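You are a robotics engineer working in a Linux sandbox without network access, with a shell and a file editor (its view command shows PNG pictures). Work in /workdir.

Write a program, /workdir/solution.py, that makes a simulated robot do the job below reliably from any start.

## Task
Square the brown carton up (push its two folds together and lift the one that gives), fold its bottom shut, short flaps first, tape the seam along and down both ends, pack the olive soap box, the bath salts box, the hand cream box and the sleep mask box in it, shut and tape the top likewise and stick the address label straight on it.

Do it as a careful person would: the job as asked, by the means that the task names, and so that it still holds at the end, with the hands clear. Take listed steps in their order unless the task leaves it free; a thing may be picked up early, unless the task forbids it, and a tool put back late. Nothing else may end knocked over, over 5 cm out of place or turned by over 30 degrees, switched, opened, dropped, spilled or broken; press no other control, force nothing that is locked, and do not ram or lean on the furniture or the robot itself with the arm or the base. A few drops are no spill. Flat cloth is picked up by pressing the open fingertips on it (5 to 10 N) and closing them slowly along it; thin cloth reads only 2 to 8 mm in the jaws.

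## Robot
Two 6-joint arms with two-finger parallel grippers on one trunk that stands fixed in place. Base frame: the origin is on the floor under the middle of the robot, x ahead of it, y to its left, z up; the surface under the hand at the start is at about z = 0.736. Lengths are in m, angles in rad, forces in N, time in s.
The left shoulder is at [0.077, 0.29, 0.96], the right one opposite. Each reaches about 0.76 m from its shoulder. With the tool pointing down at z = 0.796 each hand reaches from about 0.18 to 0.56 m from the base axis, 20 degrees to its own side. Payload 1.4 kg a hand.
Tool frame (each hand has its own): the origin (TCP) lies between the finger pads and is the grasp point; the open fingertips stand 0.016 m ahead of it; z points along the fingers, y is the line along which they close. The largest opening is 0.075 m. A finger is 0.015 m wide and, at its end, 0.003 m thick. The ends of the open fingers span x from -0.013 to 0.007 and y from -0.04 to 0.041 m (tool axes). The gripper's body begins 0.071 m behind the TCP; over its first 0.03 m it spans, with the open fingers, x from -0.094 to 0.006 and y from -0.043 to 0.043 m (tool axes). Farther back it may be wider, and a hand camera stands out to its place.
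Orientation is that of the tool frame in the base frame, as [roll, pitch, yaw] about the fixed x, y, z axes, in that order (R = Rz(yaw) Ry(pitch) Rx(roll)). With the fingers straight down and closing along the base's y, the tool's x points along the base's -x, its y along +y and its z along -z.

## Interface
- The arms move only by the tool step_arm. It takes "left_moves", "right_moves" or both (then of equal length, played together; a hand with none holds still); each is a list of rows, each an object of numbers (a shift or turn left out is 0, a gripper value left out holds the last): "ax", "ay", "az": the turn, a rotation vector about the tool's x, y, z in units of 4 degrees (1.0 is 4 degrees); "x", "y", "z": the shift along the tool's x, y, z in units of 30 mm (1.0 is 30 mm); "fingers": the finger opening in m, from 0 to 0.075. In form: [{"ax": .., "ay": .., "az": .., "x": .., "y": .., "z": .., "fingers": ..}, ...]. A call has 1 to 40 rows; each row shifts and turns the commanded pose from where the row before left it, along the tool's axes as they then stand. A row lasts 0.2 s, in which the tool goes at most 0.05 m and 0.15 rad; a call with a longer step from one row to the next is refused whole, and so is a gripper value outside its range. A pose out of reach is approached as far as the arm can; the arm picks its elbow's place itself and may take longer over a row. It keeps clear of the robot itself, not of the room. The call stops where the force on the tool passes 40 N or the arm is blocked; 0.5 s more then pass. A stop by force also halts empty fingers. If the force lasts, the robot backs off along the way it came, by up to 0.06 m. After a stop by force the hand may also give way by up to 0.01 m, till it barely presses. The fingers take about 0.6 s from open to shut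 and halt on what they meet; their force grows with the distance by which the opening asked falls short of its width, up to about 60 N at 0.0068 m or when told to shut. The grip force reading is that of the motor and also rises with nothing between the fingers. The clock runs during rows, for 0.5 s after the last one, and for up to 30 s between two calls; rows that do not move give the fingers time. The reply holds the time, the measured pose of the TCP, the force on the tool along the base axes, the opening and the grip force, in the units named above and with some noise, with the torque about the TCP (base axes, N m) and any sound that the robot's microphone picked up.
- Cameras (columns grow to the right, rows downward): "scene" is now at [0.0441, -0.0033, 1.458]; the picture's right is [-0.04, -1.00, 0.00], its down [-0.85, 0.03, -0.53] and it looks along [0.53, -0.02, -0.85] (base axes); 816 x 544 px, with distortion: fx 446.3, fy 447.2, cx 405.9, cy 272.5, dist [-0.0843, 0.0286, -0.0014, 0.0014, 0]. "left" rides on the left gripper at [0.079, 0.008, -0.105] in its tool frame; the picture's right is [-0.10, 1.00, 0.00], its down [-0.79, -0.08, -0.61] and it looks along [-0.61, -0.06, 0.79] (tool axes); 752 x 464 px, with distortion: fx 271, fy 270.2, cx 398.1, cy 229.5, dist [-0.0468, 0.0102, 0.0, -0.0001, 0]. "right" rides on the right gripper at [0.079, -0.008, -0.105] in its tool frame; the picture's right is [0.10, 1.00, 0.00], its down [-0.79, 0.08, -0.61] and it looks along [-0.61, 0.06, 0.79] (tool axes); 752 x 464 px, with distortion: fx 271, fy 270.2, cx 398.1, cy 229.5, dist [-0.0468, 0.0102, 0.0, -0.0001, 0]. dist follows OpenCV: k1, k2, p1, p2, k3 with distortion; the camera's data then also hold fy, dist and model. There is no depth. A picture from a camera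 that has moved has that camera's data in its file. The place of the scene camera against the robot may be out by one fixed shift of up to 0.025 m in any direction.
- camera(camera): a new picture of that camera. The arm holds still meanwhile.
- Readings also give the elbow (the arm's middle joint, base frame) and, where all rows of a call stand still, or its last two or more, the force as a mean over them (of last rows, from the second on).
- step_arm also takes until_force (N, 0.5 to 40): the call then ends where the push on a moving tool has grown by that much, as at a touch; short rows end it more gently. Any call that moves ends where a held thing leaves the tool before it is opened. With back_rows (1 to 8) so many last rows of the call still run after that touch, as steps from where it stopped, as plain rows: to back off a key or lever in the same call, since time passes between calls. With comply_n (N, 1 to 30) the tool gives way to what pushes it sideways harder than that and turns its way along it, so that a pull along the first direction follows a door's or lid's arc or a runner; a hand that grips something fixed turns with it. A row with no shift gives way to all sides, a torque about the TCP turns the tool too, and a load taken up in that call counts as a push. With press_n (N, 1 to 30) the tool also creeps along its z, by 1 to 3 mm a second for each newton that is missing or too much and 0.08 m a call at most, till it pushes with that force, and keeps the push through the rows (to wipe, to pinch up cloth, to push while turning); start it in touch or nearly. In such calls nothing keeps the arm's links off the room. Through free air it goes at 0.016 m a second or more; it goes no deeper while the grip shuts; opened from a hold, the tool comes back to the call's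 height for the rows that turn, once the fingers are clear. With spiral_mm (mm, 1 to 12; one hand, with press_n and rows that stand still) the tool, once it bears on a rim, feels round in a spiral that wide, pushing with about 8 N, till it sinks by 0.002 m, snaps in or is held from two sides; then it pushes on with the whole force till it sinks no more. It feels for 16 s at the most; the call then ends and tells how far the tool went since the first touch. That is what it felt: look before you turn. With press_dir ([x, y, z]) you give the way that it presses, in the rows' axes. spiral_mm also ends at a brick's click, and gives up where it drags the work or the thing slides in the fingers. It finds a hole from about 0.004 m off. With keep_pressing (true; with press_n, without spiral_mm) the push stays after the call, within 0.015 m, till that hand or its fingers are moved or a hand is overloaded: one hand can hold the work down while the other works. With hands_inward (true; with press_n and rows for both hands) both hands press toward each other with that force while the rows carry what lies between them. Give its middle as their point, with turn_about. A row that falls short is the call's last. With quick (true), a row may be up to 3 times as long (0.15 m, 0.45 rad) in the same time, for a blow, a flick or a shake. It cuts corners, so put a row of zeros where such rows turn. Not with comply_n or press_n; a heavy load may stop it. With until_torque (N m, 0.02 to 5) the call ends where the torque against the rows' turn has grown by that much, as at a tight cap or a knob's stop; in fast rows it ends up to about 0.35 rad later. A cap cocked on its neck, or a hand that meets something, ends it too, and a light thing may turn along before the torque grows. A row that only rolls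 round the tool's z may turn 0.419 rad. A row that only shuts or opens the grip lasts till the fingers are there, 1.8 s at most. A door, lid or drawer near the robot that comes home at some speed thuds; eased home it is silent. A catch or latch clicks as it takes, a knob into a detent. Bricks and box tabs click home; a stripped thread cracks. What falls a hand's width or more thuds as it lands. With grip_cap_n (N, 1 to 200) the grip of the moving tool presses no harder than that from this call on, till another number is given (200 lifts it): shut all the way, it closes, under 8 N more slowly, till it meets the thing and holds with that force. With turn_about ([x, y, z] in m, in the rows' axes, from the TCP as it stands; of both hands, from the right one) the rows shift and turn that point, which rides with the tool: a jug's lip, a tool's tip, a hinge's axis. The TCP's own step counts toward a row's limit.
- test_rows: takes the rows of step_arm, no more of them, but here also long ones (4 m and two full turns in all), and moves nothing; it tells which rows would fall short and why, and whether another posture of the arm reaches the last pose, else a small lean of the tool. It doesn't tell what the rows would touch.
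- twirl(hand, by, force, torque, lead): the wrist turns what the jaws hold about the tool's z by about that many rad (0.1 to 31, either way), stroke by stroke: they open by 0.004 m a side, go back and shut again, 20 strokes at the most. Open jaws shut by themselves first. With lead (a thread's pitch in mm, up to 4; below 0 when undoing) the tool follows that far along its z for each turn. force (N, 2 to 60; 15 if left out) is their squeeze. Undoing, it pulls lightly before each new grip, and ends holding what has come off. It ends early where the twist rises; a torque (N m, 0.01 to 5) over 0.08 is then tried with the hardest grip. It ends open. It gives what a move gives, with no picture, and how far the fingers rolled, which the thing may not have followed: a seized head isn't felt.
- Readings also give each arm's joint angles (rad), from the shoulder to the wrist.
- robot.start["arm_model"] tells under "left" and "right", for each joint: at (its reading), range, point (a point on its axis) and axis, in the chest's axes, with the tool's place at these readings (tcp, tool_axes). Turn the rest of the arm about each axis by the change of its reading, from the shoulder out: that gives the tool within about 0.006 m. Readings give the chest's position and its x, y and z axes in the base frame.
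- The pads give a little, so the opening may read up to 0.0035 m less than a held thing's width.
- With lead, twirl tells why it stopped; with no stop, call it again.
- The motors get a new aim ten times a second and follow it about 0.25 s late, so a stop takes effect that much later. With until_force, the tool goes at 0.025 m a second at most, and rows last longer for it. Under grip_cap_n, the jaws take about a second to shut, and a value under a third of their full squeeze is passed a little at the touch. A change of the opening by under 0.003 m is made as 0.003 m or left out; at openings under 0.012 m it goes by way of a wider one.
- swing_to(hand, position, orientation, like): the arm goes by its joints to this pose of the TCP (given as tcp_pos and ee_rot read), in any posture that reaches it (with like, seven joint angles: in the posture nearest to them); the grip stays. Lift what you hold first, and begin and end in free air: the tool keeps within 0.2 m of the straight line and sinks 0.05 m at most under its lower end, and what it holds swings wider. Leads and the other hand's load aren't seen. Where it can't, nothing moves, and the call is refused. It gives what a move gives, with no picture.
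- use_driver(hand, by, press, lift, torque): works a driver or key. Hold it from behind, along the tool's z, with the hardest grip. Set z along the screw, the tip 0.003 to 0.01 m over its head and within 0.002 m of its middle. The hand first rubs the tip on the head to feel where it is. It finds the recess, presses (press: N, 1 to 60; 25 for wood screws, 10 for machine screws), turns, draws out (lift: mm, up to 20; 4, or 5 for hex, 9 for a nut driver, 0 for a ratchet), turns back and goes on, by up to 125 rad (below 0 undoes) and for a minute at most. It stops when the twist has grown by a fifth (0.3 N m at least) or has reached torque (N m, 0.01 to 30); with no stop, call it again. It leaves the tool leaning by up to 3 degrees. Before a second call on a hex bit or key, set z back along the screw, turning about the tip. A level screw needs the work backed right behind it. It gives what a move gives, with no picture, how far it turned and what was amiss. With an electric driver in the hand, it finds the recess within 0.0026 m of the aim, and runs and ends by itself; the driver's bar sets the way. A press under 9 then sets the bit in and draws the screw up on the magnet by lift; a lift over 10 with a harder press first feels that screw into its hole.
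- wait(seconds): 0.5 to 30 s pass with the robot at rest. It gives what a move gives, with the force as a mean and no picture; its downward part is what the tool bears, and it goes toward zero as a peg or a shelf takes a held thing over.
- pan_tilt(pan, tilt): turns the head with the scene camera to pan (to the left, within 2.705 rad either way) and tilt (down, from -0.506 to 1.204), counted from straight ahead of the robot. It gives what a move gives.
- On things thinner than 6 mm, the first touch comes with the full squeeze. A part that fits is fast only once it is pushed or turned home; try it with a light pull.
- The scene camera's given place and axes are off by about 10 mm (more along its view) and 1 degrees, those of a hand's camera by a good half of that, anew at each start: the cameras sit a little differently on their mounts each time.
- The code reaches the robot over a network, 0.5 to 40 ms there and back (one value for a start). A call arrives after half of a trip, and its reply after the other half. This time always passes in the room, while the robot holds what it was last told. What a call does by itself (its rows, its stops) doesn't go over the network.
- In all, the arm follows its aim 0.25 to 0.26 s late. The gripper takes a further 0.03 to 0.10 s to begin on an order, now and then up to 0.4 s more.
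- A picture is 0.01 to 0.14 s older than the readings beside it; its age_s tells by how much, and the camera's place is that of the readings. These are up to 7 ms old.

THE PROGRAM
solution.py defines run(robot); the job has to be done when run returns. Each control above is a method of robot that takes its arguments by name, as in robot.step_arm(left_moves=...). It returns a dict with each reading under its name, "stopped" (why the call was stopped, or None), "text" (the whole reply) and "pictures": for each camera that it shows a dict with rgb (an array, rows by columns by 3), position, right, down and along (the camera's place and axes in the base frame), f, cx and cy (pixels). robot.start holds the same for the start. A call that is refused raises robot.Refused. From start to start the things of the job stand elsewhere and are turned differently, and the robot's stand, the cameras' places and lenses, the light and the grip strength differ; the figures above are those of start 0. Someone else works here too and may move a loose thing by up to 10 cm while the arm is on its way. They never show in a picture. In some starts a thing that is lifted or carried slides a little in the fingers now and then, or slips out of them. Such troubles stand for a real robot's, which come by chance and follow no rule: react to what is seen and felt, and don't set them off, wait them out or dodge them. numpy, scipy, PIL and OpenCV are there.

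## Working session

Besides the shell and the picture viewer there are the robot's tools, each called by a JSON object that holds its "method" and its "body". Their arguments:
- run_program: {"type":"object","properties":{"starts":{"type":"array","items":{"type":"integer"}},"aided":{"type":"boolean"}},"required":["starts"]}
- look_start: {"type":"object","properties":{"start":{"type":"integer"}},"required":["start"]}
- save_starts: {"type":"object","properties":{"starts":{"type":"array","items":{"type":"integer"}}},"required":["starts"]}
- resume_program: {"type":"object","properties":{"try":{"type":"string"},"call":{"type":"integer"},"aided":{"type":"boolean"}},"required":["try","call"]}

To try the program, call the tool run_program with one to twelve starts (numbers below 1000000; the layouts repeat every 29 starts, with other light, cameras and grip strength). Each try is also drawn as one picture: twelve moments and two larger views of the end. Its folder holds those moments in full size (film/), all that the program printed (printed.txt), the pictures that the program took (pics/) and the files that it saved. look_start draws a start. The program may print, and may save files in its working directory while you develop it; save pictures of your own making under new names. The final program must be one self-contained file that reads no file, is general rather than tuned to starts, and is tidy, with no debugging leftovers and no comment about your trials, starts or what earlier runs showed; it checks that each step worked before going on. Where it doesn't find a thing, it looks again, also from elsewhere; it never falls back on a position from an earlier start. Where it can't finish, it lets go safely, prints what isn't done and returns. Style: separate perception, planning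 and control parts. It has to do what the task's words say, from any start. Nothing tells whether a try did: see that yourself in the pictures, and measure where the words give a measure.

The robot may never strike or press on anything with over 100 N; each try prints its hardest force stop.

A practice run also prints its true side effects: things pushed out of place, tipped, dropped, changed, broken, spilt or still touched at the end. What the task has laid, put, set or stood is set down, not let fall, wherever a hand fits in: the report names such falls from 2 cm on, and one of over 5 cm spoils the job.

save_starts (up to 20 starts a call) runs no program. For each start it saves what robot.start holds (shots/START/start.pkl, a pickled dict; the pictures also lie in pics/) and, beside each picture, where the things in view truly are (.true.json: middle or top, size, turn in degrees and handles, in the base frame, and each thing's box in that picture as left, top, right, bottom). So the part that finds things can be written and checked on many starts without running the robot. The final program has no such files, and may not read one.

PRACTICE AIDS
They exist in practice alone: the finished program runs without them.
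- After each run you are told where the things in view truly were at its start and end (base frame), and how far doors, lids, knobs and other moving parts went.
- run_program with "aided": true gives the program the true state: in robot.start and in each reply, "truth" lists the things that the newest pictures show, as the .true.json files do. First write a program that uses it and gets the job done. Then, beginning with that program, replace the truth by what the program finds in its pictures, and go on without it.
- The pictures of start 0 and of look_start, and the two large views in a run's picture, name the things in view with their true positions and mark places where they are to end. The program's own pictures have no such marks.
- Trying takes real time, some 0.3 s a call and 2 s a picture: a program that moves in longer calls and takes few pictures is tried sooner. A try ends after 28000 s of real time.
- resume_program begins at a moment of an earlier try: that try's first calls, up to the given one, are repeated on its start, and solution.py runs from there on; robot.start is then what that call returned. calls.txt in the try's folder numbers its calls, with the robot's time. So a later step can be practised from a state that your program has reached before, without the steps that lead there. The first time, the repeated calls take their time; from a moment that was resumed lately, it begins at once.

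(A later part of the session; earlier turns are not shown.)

```bash
cd /workdir && wc -l src/*
```

```text
   320 src/00_base.py
   142 src/05_things.py
   241 src/10_control.py
   159 src/20_pictures.py
   147 src/30_calib.py
   188 src/35_outlines.py
   177 src/40_carton.py
    81 src/45_senses.py
   126 src/50_plan.py
   194 src/55_rehearse.py
   726 src/60_moves.py
    97 src/70_perform.py
   355 src/80_job.py
  2953 total
```

```bash
cd /workdir && cat src/10_control.py
```

```text
# ======================================================================================
# Control: moving the arms and taking pictures
# ======================================================================================

class View:
    """A picture with its camera."""

    def __init__(self, name, picture, q, give, widths):
        self.name, self.q, self.give, self.widths, self.rgb = name, q, give, widths, picture["rgb"]
        self.told = (np.array(picture["position"], float),
                     Rotation.from_matrix(np.column_stack([picture[k] for k in ("right", "down", "along")])).as_matrix())
        self.pose, self.hands, self.balls = self.told, {}, {}
        self.focal = vec(picture["f"], picture.get("fy", picture["f"]))
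        self.centre = vec(picture["cx"], picture["cy"])
        self.dist = np.array(picture.get("dist", np.zeros(5)), float)

    def _distortion(self, x, y):
        k1, k2, p1, p2, k3 = self.dist
        r = np.minimum(x * x + y * y, 4.0)
        return 1 + r * (k1 + r * (k2 + r * k3)), 2 * p1 * x * y + p2 * (r + 2 * x * x), p1 * (r + 2 * y * y) + 2 * p2 * x * y

    def project(self, points, pose=None):
        P = local(pose or self.pose, points)
        depth = np.maximum(P[..., 2], 1e-3)
        x, y = P[..., 0] / depth, P[..., 1] / depth
        gain, dx, dy = self._distortion(x, y)
        return np.stack([x * gain + dx, y * gain + dy], -1) * self.focal + self.centre

    def rays(self, pixels):
        xd, yd = np.moveaxis((np.asarray(pixels, float) - self.centre) / self.focal, -1, 0)
        x, y = xd, yd
        for _ in range(10):
            gain, dx, dy = self._distortion(x, y)
            x, y = (xd - dx) / gain, (yd - dy) / gain
        return np.stack([x, y, np.ones_like(x)], -1) @ self.pose[1].T


class Rig:
    """The robot, moved in true poses: makes up for the readings' errors, friction, loads and pushes."""

    ROW_SHIFT, ROW_TURN = 0.044, 0.135

    def __init__(self, robot):
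        self.robot, self.reading = robot, robot.start
        self.arm = {hand: TrueArm(hand) for hand in HANDS}
        self.mount = {name: np.zeros(6) for name in HANDS + ("scene",)}
        self.home = {hand: self.read_joints(hand) for hand in HANDS}
        self.sent = {hand: self.read_pose(hand) for hand in HANDS}
        self.aim = {hand: self.pose(hand) for hand in HANDS}
        self.lead = {hand: np.zeros(6) for hand in HANDS}
        self.trim = {hand: np.zeros(6) for hand in HANDS}
        self.load = {hand: Load() for hand in HANDS}

    def call(self, name, **arguments):
        try:
            reply = getattr(self.robot, name)(**arguments)
        except self.robot.Refused as refusal:
            raise Unfinished("the robot refused: %s" % refusal) from None
        if "left_tcp_pos" in reply:
            self.reading = reply
        return reply

    def read_pose(self, hand):
        return (np.array(self.reading[hand + "_tcp_pos"]),
                Rotation.from_euler("xyz", self.reading[hand + "_ee_rot"]).as_matrix())

    def read_joints(self, hand):
        coarse = np.array(self.reading[hand + "_joint angles"])[[0, 1, 3, 4, 5, 6]]
        fine = NOMINAL[hand].joints(self.read_pose(hand))
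        return fine if np.abs(fine - coarse).max() < 0.02 else coarse

    def torques(self, hand):
        """What loads the motors, from how far they are off their commands."""
        return STIFFNESS * np.clip(self.read_joints(hand) - NOMINAL[hand].joints(self.sent[hand]), -0.4, 0.4)

    def joints(self, hand):
        return self.arm[hand].from_reading(self.read_joints(hand)) + GIVE * self.torques(hand)

    def pose(self, hand):
        return self.arm[hand].forward(self.joints(hand))

    def width(self, hand):
        return self.reading[hand + "_grip_width"]

    def where(self, hand):
        """The place of the hand's working point."""
        return place(self.pose(hand), self.load[hand].point)

    def lag(self, hand):
        """Where the working point is, less where it was aimed."""
        return self.where(hand) - place(self.aim[hand], self.load[hand].point)

    def push(self, hand):
        """The force that the working point exerts, from the motors' loads."""
        arm, q, load = self.arm[hand], self.joints(hand), self.load[hand]
        torques = -self.torques(hand) - STIFFNESS * self.lead[hand] - load.weight * arm.jacobian(q, load.centre)[2]
        trust = 1 / vec(0.4, 0.6, 0.5, 0.07, 0.07, 0.07)
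        return np.linalg.lstsq(arm.jacobian(q, load.point).T * trust[:, None], torques * trust, rcond=None)[0]

    def look(self, name="scene"):
        picture = self.call("camera", camera=name)["pictures"][name]
        view = View(name, picture, {hand: self.read_joints(hand) for hand in HANDS},
                    {hand: GIVE * self.torques(hand) for hand in HANDS}, {hand: self.width(hand) for hand in HANDS})
        self.correct(view)
        return view

    def correct(self, view, hands=HANDS):
        """Give a view the true poses of its camera and of the hands."""
        for hand in hands:
            q = self.arm[hand].from_reading(view.q[hand]) + view.give[hand]
            view.hands[hand] = self.arm[hand].forward(q)
            if hands is HANDS:
                view.balls[hand] = self.arm[hand].balls(q, view.widths[hand])
        mount = self.mount[view.name]
        view.pose = compose(view.told, (mount[:3], turn(mount[3:])))
        if view.name != "scene":
            view.pose = compose(view.hands[view.name], compose(invert(NOMINAL[view.name].forward(view.q[view.name])), view.pose))

    def turn_head(self, pan, tilt):
        self.call("pan_tilt", pan=float(pan), tilt=float(tilt))

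    def wait(self, seconds):
        self.call("wait", seconds=float(seconds))

    def _commands(self, hand, poses):
        """What to command for these true poses, with the lead that overcomes each joint's friction."""
        arm = self.arm[hand]
        before, lead, commands, leads = arm.joints(self.aim[hand]), self.lead[hand], [], []
        for pose in poses:
            q = arm.joints(pose)
            friction = vec(0.005, 0.006, 0.009, 0.009, 0.007, 0.006)
            friction[1] += 0.0011 * abs(arm.gravity_torques(q)[1])
            lead = np.clip(lead + 3.0 * (q - before), -friction, friction)
            wanted = arm.to_reading(q) + lead + self.trim[hand] + arm.strain(q, self.load[hand], push_of(pose))
            wanted[2] = max(wanted[2], 0.3)
            commands.append(NOMINAL[hand].forward(np.clip(wanted, JOINT_MIN + 0.003, JOINT_MAX - 0.003)))
            leads.append(lead)
            before = q
        return commands, leads

    def anchor(self, hand):
        """Make the robot's commanded pose known again, where the hand now is."""
        self.aim[hand], self.lead[hand], self.trim[hand] = self.pose(hand), np.zeros(6), np.zeros(6)
        command = self._commands(hand, [self.aim[hand]])[0][0]
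        try:
            self.call("swing_to", hand=hand, position=command[0].tolist(), like=self.reading[hand + "_joint angles"],
                      orientation=Rotation.from_matrix(command[1]).as_euler("xyz").tolist())
            self.sent[hand] = command
        except Unfinished:
            self.sent[hand] = self.read_pose(hand)

    def relax(self):
        """Stop pushing on anything, and forget the loads that are gone."""
        for hand in HANDS:
            self.aim[hand], self.trim[hand] = self.pose(hand), np.zeros(6)
        self.move(hold=10, **self.aim)
        self.load = {hand: load if self.width(hand) > EMPTY else Load() for hand, load in self.load.items()}

    def follow(self, paths, fingers=None, hold=0, **options):
        """Play a pose per row for each hand named."""
        count = max(len(path) for path in paths.values()) + hold
        paths = {hand: list(path) + [path[-1]] * (count - len(path)) for hand, path in paths.items()}
        plans = {hand: self._commands(hand, path) for hand, path in paths.items()}
        steps = []
        for i in range(count):
            ends = {hand: (plan[0][i - 1] if i else self.sent[hand], plan[0][i]) for hand, plan in plans.items()}
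            parts = int(max(np.max(np.divide(apart(*pair), (0.049, 0.147))) for pair in ends.values())) + 1
            steps += [(i, {hand: blend(*pair, (k + 1) / parts) for hand, pair in ends.items()}) for k in range(parts)]
        for first in range(0, len(steps), 40):
            moves = {hand + "_moves": [] for hand in paths}
            for i, step in steps[first:first + 40]:
                for hand, command in step.items():
                    shift, R = compose(invert(self.sent[hand]), command)
                    row = dict(zip(("x", "y", "z", "ax", "ay", "az"), np.r_[shift / 0.03, deg(turn_of(R)) / 4].tolist()))
                    if fingers and hand in fingers:
                        row["fingers"] = float(np.clip(fingers[hand], 0.0, OPEN))
                    moves[hand + "_moves"].append(row)
                    self.sent[hand], self.aim[hand], self.lead[hand] = command, paths[hand][i], plans[hand][1][i]
            reply = self.call("step_arm", **moves, **options)
            if reply["stopped"] or "out of reach" in reply["text"]:
                for hand in paths:
                    self.sent[hand] = self.read_pose(hand)
                    self.anchor(hand)
                if "left the tool" in reply["text"] and not any(self.load[hand].source for hand in paths):    # it had only grazed both fingers
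                    reached = np.argmin(np.sum([[apart(pose, self.aim[hand])[0] for pose in path] for hand, path in paths.items()], 0))
                    return self.follow({hand: path[reached:] for hand, path in paths.items()}, fingers, **options)
                raise Unfinished("an arm was stopped: %s" % (reply["stopped"] or "out of reach"))

    def move(self, step=0.03, fingers=None, hold=0, **ways):
        """Move each hand named in straight lines through its poses, the hands in step with each other."""
        ways = {hand: way if isinstance(way, list) else [way] for hand, way in ways.items()}
        legs = max(len(way) for way in ways.values())
        ways = {hand: [self.aim[hand]] + way + [way[-1]] * (legs - len(way)) for hand, way in ways.items()}
        limit = (min(step, self.ROW_SHIFT), min(5 * step, self.ROW_TURN))
        paths = {hand: [] for hand in ways}
        for i in range(legs):
            rows = 1 + int(max(max(*np.divide(apart(way[i], way[i + 1]), limit), norm(push_of(way[i]) - push_of(way[i + 1])) / 3)
                               for way in ways.values()))
            for hand, way in ways.items():
                paths[hand] += [blend(way[i], way[i + 1], (k + 1) / rows) for k in range(rows)]
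        self.follow(paths, fingers, hold)

    def sweep(self, step=0.04, fingers=None, **ways):
        """Move each hand named evenly in its joints through these joint angles: for long ways through free air."""
        limit = (min(step, self.ROW_SHIFT), min(5 * step, self.ROW_TURN))
        paths = {}
        for hand, way in ways.items():
            arm, path = self.arm[hand], [self.aim[hand]]
            for a, b in zip([arm.joints(self.aim[hand])] + way, way):
                dense = [arm.forward(a + (b - a) * t) for t in np.linspace(0, 1, 2 + int(np.abs(b - a).max() / 0.015))]
                for pose, following in zip(dense[1:], dense[2:]):
                    if np.max(np.divide(apart(path[-1], following), limit)) > 1:
                        path.append(pose)
                path += [dense[-1]] * 2
            paths[hand] = path[1:-1]
        self.follow(paths, fingers)

    def grip(self, most=200, **openings):
        """Set the fingers' openings; they squeeze with no more than `most` N."""
        self.follow({hand: [self.aim[hand]] * (4 if most > 60 else 7) for hand in openings}, openings, grip_cap_n=most)

    def steer(self, hand):
        """In touch: trim the commands toward the aim, across the way that the hand pushes."""
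        aim, push = self.aim[hand], push_of(self.aim[hand])
        wanted = shifted(aim, push * (self.lag(hand) @ push) / max(push @ push, 1e-9))
        self.trim[hand] = np.clip(self.trim[hand] + 0.7 * (self.arm[hand].joints(wanted) - self.joints(hand)), -0.25, 0.25)

    def settle(self, *hands, rounds=2, within=0.0015):
        """In free air: trim the commands until the hands are where they are aimed."""
        for _ in range(rounds):
            off = [hand for hand in hands if norm(self.lag(hand)) > within or apart(self.pose(hand), self.aim[hand])[1] > 0.012]
            if not off:
                return
            for hand in off:
                if norm(self.lag(hand)) > 0.006 and self.push(hand) @ unit(self.lag(hand)) < -11:
                    raise Unfinished("the %s hand has met something" % hand)
                error = self.arm[hand].joints(self.aim[hand]) - self.joints(hand)
                self.trim[hand], self.lead[hand] = np.clip(self.trim[hand] + error, -0.25, 0.25), self.lead[hand] + 3 * error
            self.follow({hand: [self.aim[hand]] for hand in off})
```

```bash
cd /workdir && cat src/80_job.py src/70_perform.py
```

```text
# ======================================================================================
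# The job
# ======================================================================================

ASIDE = {"left": (vec(0.18, 0.52, 1.0), tool(55, 10)), "right": (vec(0.17, -0.55, 1.0), tool(-60, 10))}
ROUGH_TABLE_HEIGHT = 0.736
ATTEMPTS = 8
SQUEEZES = ((0.0027, 0.002, (22, 27)), (0.0033, 0.001, (22, 28)), (0.002, 0.003, (22, 28, 33)))    # how deep each hand pushes, and how hard


class Bench:
    """What is known of the things on the table, and looking for them."""

    righted = False

    def __init__(self, rig, senses):
        self.rig, self.senses = rig, senses
        self.table = self.carton = self.gun = self.gun_home = self.label = self.label_hold = None
        self.goods, self.packed = {}, {}

    def things(self, *but):
        if self.carton is None:
            return []
        named = {name: [box] for name, box in self.goods.items()}
        named["carton"] = [self.carton.bounds()]
        named["gun"] = within_frame(self.gun, GUN_BOXES)
        named["label"] = within_frame(self.label, [FEEDER]) + [(self.label, LABEL_HALF)]
        return [box for name, boxes in named.items() if name not in but for box in boxes]

    def space(self, *but):
        return Space(self.rig, self.table, self.things(*but))

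    def rest(self):
        for hand in HANDS:
            go(self.rig, self.table, self.things("carton") + self.carton.panels(), hand, self.rig.arm[hand].joints(WATCH[hand]), 0.0)

    def tour(self, hand, *stops):
        """Views by a hand's camera from some lists of joint angles."""
        views = []
        for pending in stops:
            while pending:
                goal = pending.pop(int(np.abs(pending - self.rig.joints(hand)).sum(1).argmin()))
                with suppress(Unfinished):
                    go(self.rig, self.table, self.things(), hand, goal, margins=[0.05])
                    views.append(self.rig.look(hand))
        go(self.rig, self.table, self.things(), hand, self.rig.arm[hand].joints(ASIDE[hand]), margins=(0.05, 0.03))
        return views

    def survey(self):
        """Look at the table with all cameras, calibrate the robot on the flat carton, and find the things."""
        rig, senses = self.rig, self.senses
        for hand in HANDS:
            rig.anchor(hand)
        rig.sweep(fingers=dict.fromkeys(HANDS, OPEN), **{hand: [rig.arm[hand].joints(ASIDE[hand])] for hand in HANDS})
        rig.turn_head(-0.2, 1.0)
        first = [Picture(rig.look(), plan_grid(0.01, ROUGH_TABLE_HEIGHT)[25:55, 50:130].reshape(-1, 3))]
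        self.table = senses.table = Table(first[0], ROUGH_TABLE_HEIGHT)
        flat = found(find_flat_carton(first[0], self.table), "flat carton")
        self.table.carve(first, [(flat, FLAT_HALF + 0.008)])
        goods = [point for name in GOODS for point in spot_goods(name, first, self.table)[:1]]
        beside = {"left": np.median(goods or [flat[0] + 0.35 * Y], 0), "right": (find_gun(first, self.table) or shifted(flat, -0.3 * Y))[0]}
        views = [first[0].view]
        for hand in HANDS:
            space = Space(rig, self.table, [])
            views += self.tour(hand, space.viewpoints(hand, flat[0], 8), space.viewpoints(hand, beside[hand], 3, (0.3, 0.4)))
        views.append(rig.look())
        flat = senses.calibrate(views, flat)
        self.table = senses.table = Table(senses.picture(views[-1]), flat[0][2])
        pictures = [senses.picture(view) for view in views]
        senses.usual = {camera: np.median([picture.base for picture in pictures if picture.view.name == camera], 0) for camera in CAMERAS}
        self.goods = {name: found(find_goods(name, pictures, self.table), name) for name in GOODS}
        self.gun = self.gun_home = found(find_gun(pictures, self.table), "tape gun")
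        self.label = found(find_label(pictures, self.table), "label")
        self.carton = lying(flat, rad(2))
        self.table.carve(pictures, self.things("carton") + within_frame(self.gun, [GUN_ROOM])
                         + [(flat, FLAT_HALF), (self.label, LABEL_HALF + 0.03 * UP)])
        self.rest()

    def find(self, name, finder, places):
        """What finder(pictures) gives; if that is nothing, the hands' cameras look at some places from elsewhere."""
        self.rest()
        pictures = self.senses.pictures()
        thing = finder(pictures)
        for hand in HANDS:
            if thing is None:
                views = self.tour(hand, *(self.space().viewpoints(hand, point, 2, (0.28, 0.42), 0.05) for point in places))
                pictures += map(self.senses.picture, views + [self.rig.look()])
                thing = finder(pictures)
                self.rest()
        return found(thing, name)

    def find_carton(self, expected):
        self.carton, guesses = expected, [expected] + ways_to_rest(expected, self.table.height, self.righted)
        self.carton = self.find("carton", lambda pictures: find_carton(self.senses.sights(pictures), guesses, doubts_at_rest), [expected.pose[0]])

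    def find_gun(self, expected):
        self.gun = expected
        self.gun = self.find("tape gun", partial(find_gun, table=self.table), [expected[0]])

    def find_box(self, name, expected):
        """Find one of the goods that is not yet packed, on the table or in the carton; if it has moved, from close by."""
        self.goods[name] = known = expected, self.goods[name][1]
        places = [expected[0], self.carton.pose[0]]

        def finder(pictures):
            close = len(pictures) > len(CAMERAS)
            box = find_goods(name, pictures, self.table, known, tumbled=close)
            self.goods[name] = box or known
            places[0] = self.goods[name][0][0]
            return box if close or box and apart(box[0], expected)[0] < 0.012 else None

        self.goods[name] = box = self.find(name, finder, places)
        if self.carton.shut(LOWER) and (np.abs(local(self.carton.pose, box[0][0])) < (LONG / 2, SHORT / 2, 1.0)).all():
            self.packed[name] = within_frame(invert(self.carton.pose), [self.goods.pop(name)])[0]

    def find_all(self):
        """Find the things anew: any of them may have been moved."""
        self.find_carton(self.carton)
        untouched = self.gun is self.gun_home
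        self.find_gun(self.gun)
        self.gun_home = self.gun if untouched else self.gun_home
        for name, (pose, _) in list(self.goods.items()):
            self.find_box(name, pose)
        if not self.label_hold:
            self.label = self.find("label", partial(find_label, table=self.table), [self.label[0]])


def merit(plan, wanted):
    """0 for a plan with the room wanted, and less by what it lacks; what is to follow may have a little less."""
    return min(plan.ease(with_following=False) - wanted, 0) + min(plan.ease() - wanted + TIGHT, 0)


def both_ways(box):
    return [((box[0][0], box[0][1] @ rot_z(half)), box[1]) for half in (0, np.pi)]


class Job(Bench):
    """The steps of the job. Each goes on from how the things are, and raises Unfinished unless it sees that it is done."""

    attempt, hints = 0, ()

    # ---- Planning and making room

    def wanted_room(self):
        return TIGHT * (0.6 + self.attempt % 2)

    def plan(self, handled, *manoeuvres, attempts=2):
        return best_plan(self.space(*handled), manoeuvres, attempts, self.wanted_room(), self.hints)

    def perform(self, plan):
        if plan.ease(with_following=False) < -TIGHT * (1 + self.attempt / 2):
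            raise Unfinished("the arms have no room for it")
        do, self.hints = Performance(self.rig, self.senses, plan), plan.hints()
        try:
            return plan.manoeuvre(do)
        except Unfinished:
            do.let_go()
            raise

    def arrange(self, handled, *groups):
        """A plan from the first of some groups of manoeuvres that has room enough, for which the goods and the gun are moved if need be."""
        loose, options = tuple(name for name in ("gun", *self.goods) if name not in handled), []
        for manoeuvres, ignored in itertools.product(filter(None, groups), dict.fromkeys([(), tuple(self.goods), loose])):
            plan = self.plan([*handled, *ignored], *manoeuvres, attempts=3 + self.attempt)
            options.append((merit(plan, self.wanted_room()) - TIGHT / 3 * len(options), plan, ignored))
            if max(option[0] for option in options) >= -TIGHT / 3 * len(options):
                break
        _, plan, ignored = max(options, key=lambda option: option[0])

        def ease_with(boxes):
            return plan.within(Space(self.rig, self.table, plan.space.things + boxes)).ease() - min(plan.ease(), TIGHT)

        for name in ignored:
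            if ease_with(within_frame(self.gun, GUN_BOXES) if name == "gun" else [self.goods[name]]) < -0.001:
                (self.lay_gun_ready if name == "gun" else partial(self.lay_box_aside, name))(
                    lambda boxes: ease_with([(pose, half + 0.01) for pose, half in boxes]) > -0.001)
        return plan.within(self.space(*handled))

    def work_on_carton(self, manoeuvre, *handled, most_shifts=1):
        """Perform a manoeuvre on the carton, after shifting that to a better place if need be."""
        for shifts_left in range(most_shifts, -1, -1):
            direct = partial(manoeuvre, carton=self.carton)
            plan = self.arrange(["carton", *handled], [direct], shifts_left and shifts(self.carton, manoeuvre))
            if plan.manoeuvre is direct:
                return self.perform(plan)
            self.find_carton(self.perform(plan))

    def move_gun(self, *goals):
        self.find_gun(self.perform(self.plan(["gun"], *(partial(move_gun, gun=self.gun, goal=goal) for goal in goals))))

    def ease_of_taking(self, gun):
        return Plan(self.space("gun", "carton"), lambda do: take_gun(do, gun, taping_grip(do))).ease()

    def lay_gun_ready(self, harmless=lambda boxes: True):
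        """Lay the gun out of the way and, if it can be, so that it can be taken for taping."""
        def places(wish):
            return self.space("gun").free_places(wish, (0.06, 0.06, 0.3), GUN_BALLS, GUN_FEET, 0.012)

        ready = (gun for gun in places((vec(0.46, -0.58, self.gun[0][2]), rot_z(rad(40))))
                 if all(self.ease_of_taking(swung(gun, gun[0], yaw * UP)) > TIGHT for yaw in (-0.08, 0.08)))
        goals = (gun for gun in itertools.chain(ready, places(self.gun)) if harmless(within_frame(gun, GUN_BOXES)))
        self.move_gun(*itertools.islice(goals, 5))

    def neighbours(self, name):
        return [box for other, box in self.goods.items() if other != name]

    def lay_box(self, name, wish, suits):
        """Lay one of the goods near a point, in a place for which suits(box) holds."""
        def takings():
            return [dict(hand=hand, name=name, box=box) for box in both_ways(self.goods[name]) for hand in self.hands_for(box[0][0])]

        def moving():
            return self.plan(["carton", *self.goods], *(partial(move_box, **taking, goal=goal, around=self.carton.panels() + self.neighbours(name))
                                                        for pair in goals for taking in takings() for goal, _ in pair), attempts=1)

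        (middle, _), half = self.goods[name]
        places = (pose for spread, margin in (((0.08, 0.08, 2.0), 0.02), ((0.08, 0.2, 2.0), 0.012), ((0.1, 0.5, 2.0), 0.01)) for pose in
                  self.space(name).free_places((vec(*wish, middle[2]), np.eye(3)), spread, filling(half, 0.012), CORNERS[::2] * half, margin))
        goals = list(itertools.islice((both_ways((pose, half)) for pose in places if any(map(suits, both_ways((pose, half))))), 4))
        plan = moving()
        if plan.ease() < 0:
            drawing = self.plan([name], *(partial(draw_box, **taking) for taking in takings()), attempts=3)
            if drawing.ease() > plan.ease():
                self.find_box(name, self.perform(drawing))
                plan = moving()
        self.find_box(name, self.perform(plan))

    def lay_box_aside(self, name, harmless):
        """Lay one of the goods out of the way, where it can easily be taken."""
        space, around = self.space("carton", *self.goods), self.carton.panels() + self.neighbours(name)
        self.lay_box(name, (0.36, 0.25), lambda box: any(
            Plan(space, lambda do: pick_box(do, hand, name, box, box_grip(do, box[1], -30, -10, 20), around)).ease() > 0
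            for hand in self.hands_for(box[0][0])) and harmless([box]))

    def hands_for(self, point):
        """The hands that reach a point on the table with ease, or else the nearer one."""
        distances = {hand: norm((point - self.rig.arm[hand].shoulder)[:2]) for hand in HANDS}
        return [hand for hand in HANDS if distances[hand] < max(0.52, min(distances.values()) + 0.03)]

    # ---- The steps

    def square_up(self):
        if not self.carton.stands() and self.carton.angle < rad(17):
            *depths, forces = SQUEEZES[self.attempt % len(SQUEEZES)]
            self.find_carton(self.work_on_carton(partial(open_up, depths=dict(zip(HANDS, depths)), forces=forces)))
            if self.carton.angle < rad(17):
                raise Unfinished("it has stayed flat")
        if not self.carton.stands():
            self.find_carton(self.work_on_carton(stand_up))
        if not self.carton.stands():
            raise Unfinished("it does not stand")

    def fold(self):
        """Fold the upper flaps so far that they can be pressed shut."""
        def folded(walls, degrees):
            return self.carton.flaps[UPPER, list(walls)].min() > rad(degrees) and abs(self.carton.angle - SQUARE) < rad(8)

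        tallest = max((2 * half[2] for _, half in self.packed.values()), default=0.0)
        deepest = min(90 + deg(np.arcsin(min((2 * SHORT_HINGE - BOARD - tallest) / FLAP, 1.0))), DEEPEST)
        for manoeuvre, walls, degrees in ((tuck, [LEFT], 50), (fold, range(4), 28)):
            if not folded(walls, degrees):
                self.find_carton(self.work_on_carton(partial(manoeuvre, deepest=deepest)))
            if not folded(walls, degrees):
                raise Unfinished("the flaps have sprung back")

    def seal(self):
        if self.ease_of_taking(self.gun) < TIGHT / 2:
            self.lay_gun_ready()
        self.fold()
        self.find_carton(self.work_on_carton(partial(tape, gun=self.gun), "gun"))
        shares = [share for share in tape_shares(self.senses.pictures(), self.carton) if share is not None]
        if not self.carton.shut(UPPER) or min(shares, default=0.0) < 0.7:
            raise Unfinished("the tape does not hold all the way")

    def turn_over(self):
        height, halves = self.table.height, [self.goods[name][1] for name in GOODS]
        if self.carton.stands() and self.carton.shut(UPPER):
            self.find_carton(self.work_on_carton(partial(lay_down, height=height)))
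        if not self.carton.stands():
            self.righted = True
            self.find_carton(self.perform(self.plan(["carton"], *(
                partial(set_upright, carton=self.carton, height=height, following=partial(try_packing, halves=halves, hand=hand))
                for hand in HANDS), attempts=1)))
        if not (self.carton.stands() and self.carton.shut(LOWER)):
            raise Unfinished("it does not stand on its bottom")

    def pack(self, name):
        """Pack one of the goods; first the carton or the box is moved, if no hand can both take it and put it in."""
        def packing(hand, box):
            return partial(pack, carton=self.carton, hand=hand, name=name, box=box, packed=packed, loose=self.neighbours(name))

        packed, handled = list(self.packed.values()), ["carton", *self.goods]
        for moves_left in (2, 1, 0) * (name in self.goods):
            box = self.goods[name]
            trials = [partial(try_packing, halves=[box[1]], hand=hand, packed=packed) for hand in HANDS]
            trial = self.plan(["carton"], *(partial(one, carton=self.carton) for one in trials))
            taker, enough, self.hints = trial.manoeuvre.keywords["hand"], min(trial.ease(), TIGHT) - 0.002, trial.chosen
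            plan = self.plan(handled, *(packing(hand, one) for hand in self.hands_for(box[0][0]) for one in both_ways(box)), attempts=1)
            if plan.ease() > max(enough, 0) or not moves_left:
                self.packed[name] = self.perform(plan)
                del self.goods[name]
                return self.find_carton(self.carton)
            if trial.ease() > 0 or moves_left == 1:
                space = self.space(*handled)
                self.lay_box(name, (0.38, 0.2 if taker == "left" else -0.02), lambda box: taker in self.hands_for(box[0][0])
                             and Plan(space, packing(taker, box), trial.chosen).ease() > enough)
            else:
                self.find_carton(self.perform(self.plan(["carton"], *(shift for one in trials for shift in shifts(self.carton, one)))))

    def stick_label(self):
        if not self.label_hold:
            self.label_hold = self.work_on_carton(partial(take_label, label=self.label), "label")
        if self.rig.load["left"].source:
            self.work_on_carton(partial(lay_label, hold=self.label_hold), most_shifts=0)
        self.find_carton(self.carton)
        goal = compose(self.carton.pose, LABEL_SPOT)
        label = self.find("label on the carton", partial(fit_label, guess=goal, spread=(0.015, 0.015, 0.0005, 0.1)), [goal[0]])
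        self.work_on_carton(partial(smooth_label, label=label), most_shifts=0)
        self.rest()
        if apart(label, goal)[1] > rad(8):
            print("The label is not straight.")

    def return_gun(self):
        self.move_gun(self.gun_home)
        near(self.gun, self.gun_home, "tape gun")

    def steps(self):
        return [("finding the things", self.survey), ("squaring the carton up", self.square_up),
                ("shutting and taping the bottom", self.seal), ("turning the carton over", self.turn_over),
                *(("packing the " + name, partial(self.pack, name)) for name in GOODS),
                ("shutting and taping the top", self.seal), ("sticking the label on", self.stick_label),
                ("putting the tape gun back", self.return_gun)]

    def carry_out(self, name, step):
        """Try a step until it is done; gives whether it is."""
        for self.attempt in range(ATTEMPTS):
            try:
                if self.attempt and self.carton:
                    self.find_all()
                step()
                return True
            except Unfinished as trouble:
                print("Trouble with %s: %s." % (name, trouble))
        return False


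def run(robot):
    rig = Rig(robot)
    job = Job(rig, Senses(rig))
    undone = list(itertools.dropwhile(lambda step: job.carry_out(*step), job.steps()))
    if len(undone) > 1 and job.gun is not job.gun_home and job.carry_out(*undone[-1]):
        undone.pop()
    print("Not done: %s." % ", ".join(name for name, _ in undone) if undone else "All done.")


# ======================================================================================
# Control: performing a planned manoeuvre
# ======================================================================================

def go(rig, table, boxes, hand, goal, fingers=None, margins=(0.025, 0.008)):
    """Bring an arm to some joint angles, round the things."""
    fingers = {} if fingers is None or abs(fingers - rig.width(hand)) < 0.002 else {hand: fingers}
    space, start = Space(rig, table, boxes, **fingers), rig.arm[hand].joints(rig.aim[hand])
    if fingers or np.abs(goal - start).max() > 0.001:
        way = next(filter(None, (space.route(hand, start, goal, margin) for margin in margins)), None)
        if way is None:
            raise Unfinished("the %s arm has no free way" % hand)
        rig.trim[hand] = np.zeros(6)
        rig.sweep(fingers=fingers, **{hand: way})


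class Performance(Actor):
    """Plays a planned manoeuvre on the robot, and plans the rest anew after each look."""

    def __init__(self, rig, senses, plan):
        super().__init__(plan.chosen)
        self.rig, self.senses, self.plan = rig, senses, plan

    def see(self, sense, expected, *details):
        self.plan.seen.append(getattr(self.senses, sense)(expected, *details))
        if self.plan.ease() < TIGHT:
            self.plan.improve()
        if self.plan.ease(with_following=False) < -ROOMY:
            raise Unfinished("the work has moved out of reach")
        return self.plan.seen[-1]

    def go(self, hand, pose, fingers=None):
        go(self.rig, self.plan.space.table, self.plan.space.things + self.work, hand, self.rig.arm[hand].joints(pose), fingers)

    def travel(self, fingers=None, **poses):
        """Bring the hands through free air to poses, one after the other."""
        for hand, pose in poses.items():
            self.go(hand, pose, fingers)
        self.rig.settle(*poses)

    def rest(self, *hands):
        for hand in hands:
            self.go(hand, WATCH[hand], 0.0)

    def move(self, step, fingers=None, hold=0, steer=(), settle=(), **ways):
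        """Move in straight lines, by `step` a row. Then the hands in `steer` or `settle` make up for their lag."""
        self.rig.move(step, fingers, hold, **ways)
        for hand in ways:
            if self.rig.load[hand].source and self.rig.width(hand) < EMPTY:
                raise Unfinished("the %s hand has lost its hold" % hand)
            if norm(self.rig.lag(hand)) > 0.035:
                raise Unfinished("the %s hand has slipped or is caught" % hand)
        self.rig.settle(*settle)
        for hand in steer:
            self.rig.steer(hand)

    def withdraw(self, hand, way):
        """Move up along the part of a way that lies above the hand."""
        self.rig.move(0.015, **{hand: [pose for pose in way[:-1] if pose[0][2] > self.rig.pose(hand)[0][2]] + way[-1:]})

    def grip(self, **openings):
        self.rig.grip(**openings)

    def take(self, hand, thickness, load=Load(), most=200):
        """Shut a hand on something that thick."""
        self.rig.grip(most, **{hand: 0.0})
        if not max(0.4 * thickness, thickness - 0.012, EMPTY) < self.rig.width(hand) < 1.2 * thickness + 0.005:
            self.release(hand, 0.025)
            raise Unfinished("the %s hand has missed its grip" % hand)
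        self.bear(hand, load)

    def bear(self, hand, load):
        """Say what a shut hand holds."""
        self.rig.load[hand] = load._replace(source=load.source or self.rig.load[hand].source or self.rig.aim[hand][:2])

    def release(self, hand, by):
        self.rig.load[hand], self.rig.trim[hand] = Load(), self.rig.trim[hand] * (self.rig.load[hand].weight < 2)
        self.rig.grip(**{hand: self.rig.width(hand) + by})

    def let_go(self):
        """After a trouble: put back what is carried, and lift the hands off the work. Only the label stays in the fingers."""
        rig = self.rig
        with suppress(Unfinished):
            rig.relax()
        for hand, load in sorted(rig.load.items(), key=lambda item: item[1].weight):
            with suppress(Unfinished):
                if load.weight:
                    put_back(self, hand, load.source)
            with suppress(Unfinished):
                if rig.width(hand) > BOARD / 3:
                    self.release(hand, 0.025)
                if apart(rig.aim[hand], WATCH[hand])[0] > 0.05:
                    space = Space(rig, self.plan.space.table, self.plan.space.things)
                    plan = best_plan(space, [partial(back_off, hand=hand, pose=rig.aim[hand], work=self.work)])
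                    plan.manoeuvre(Performance(rig, self.senses, plan))
```

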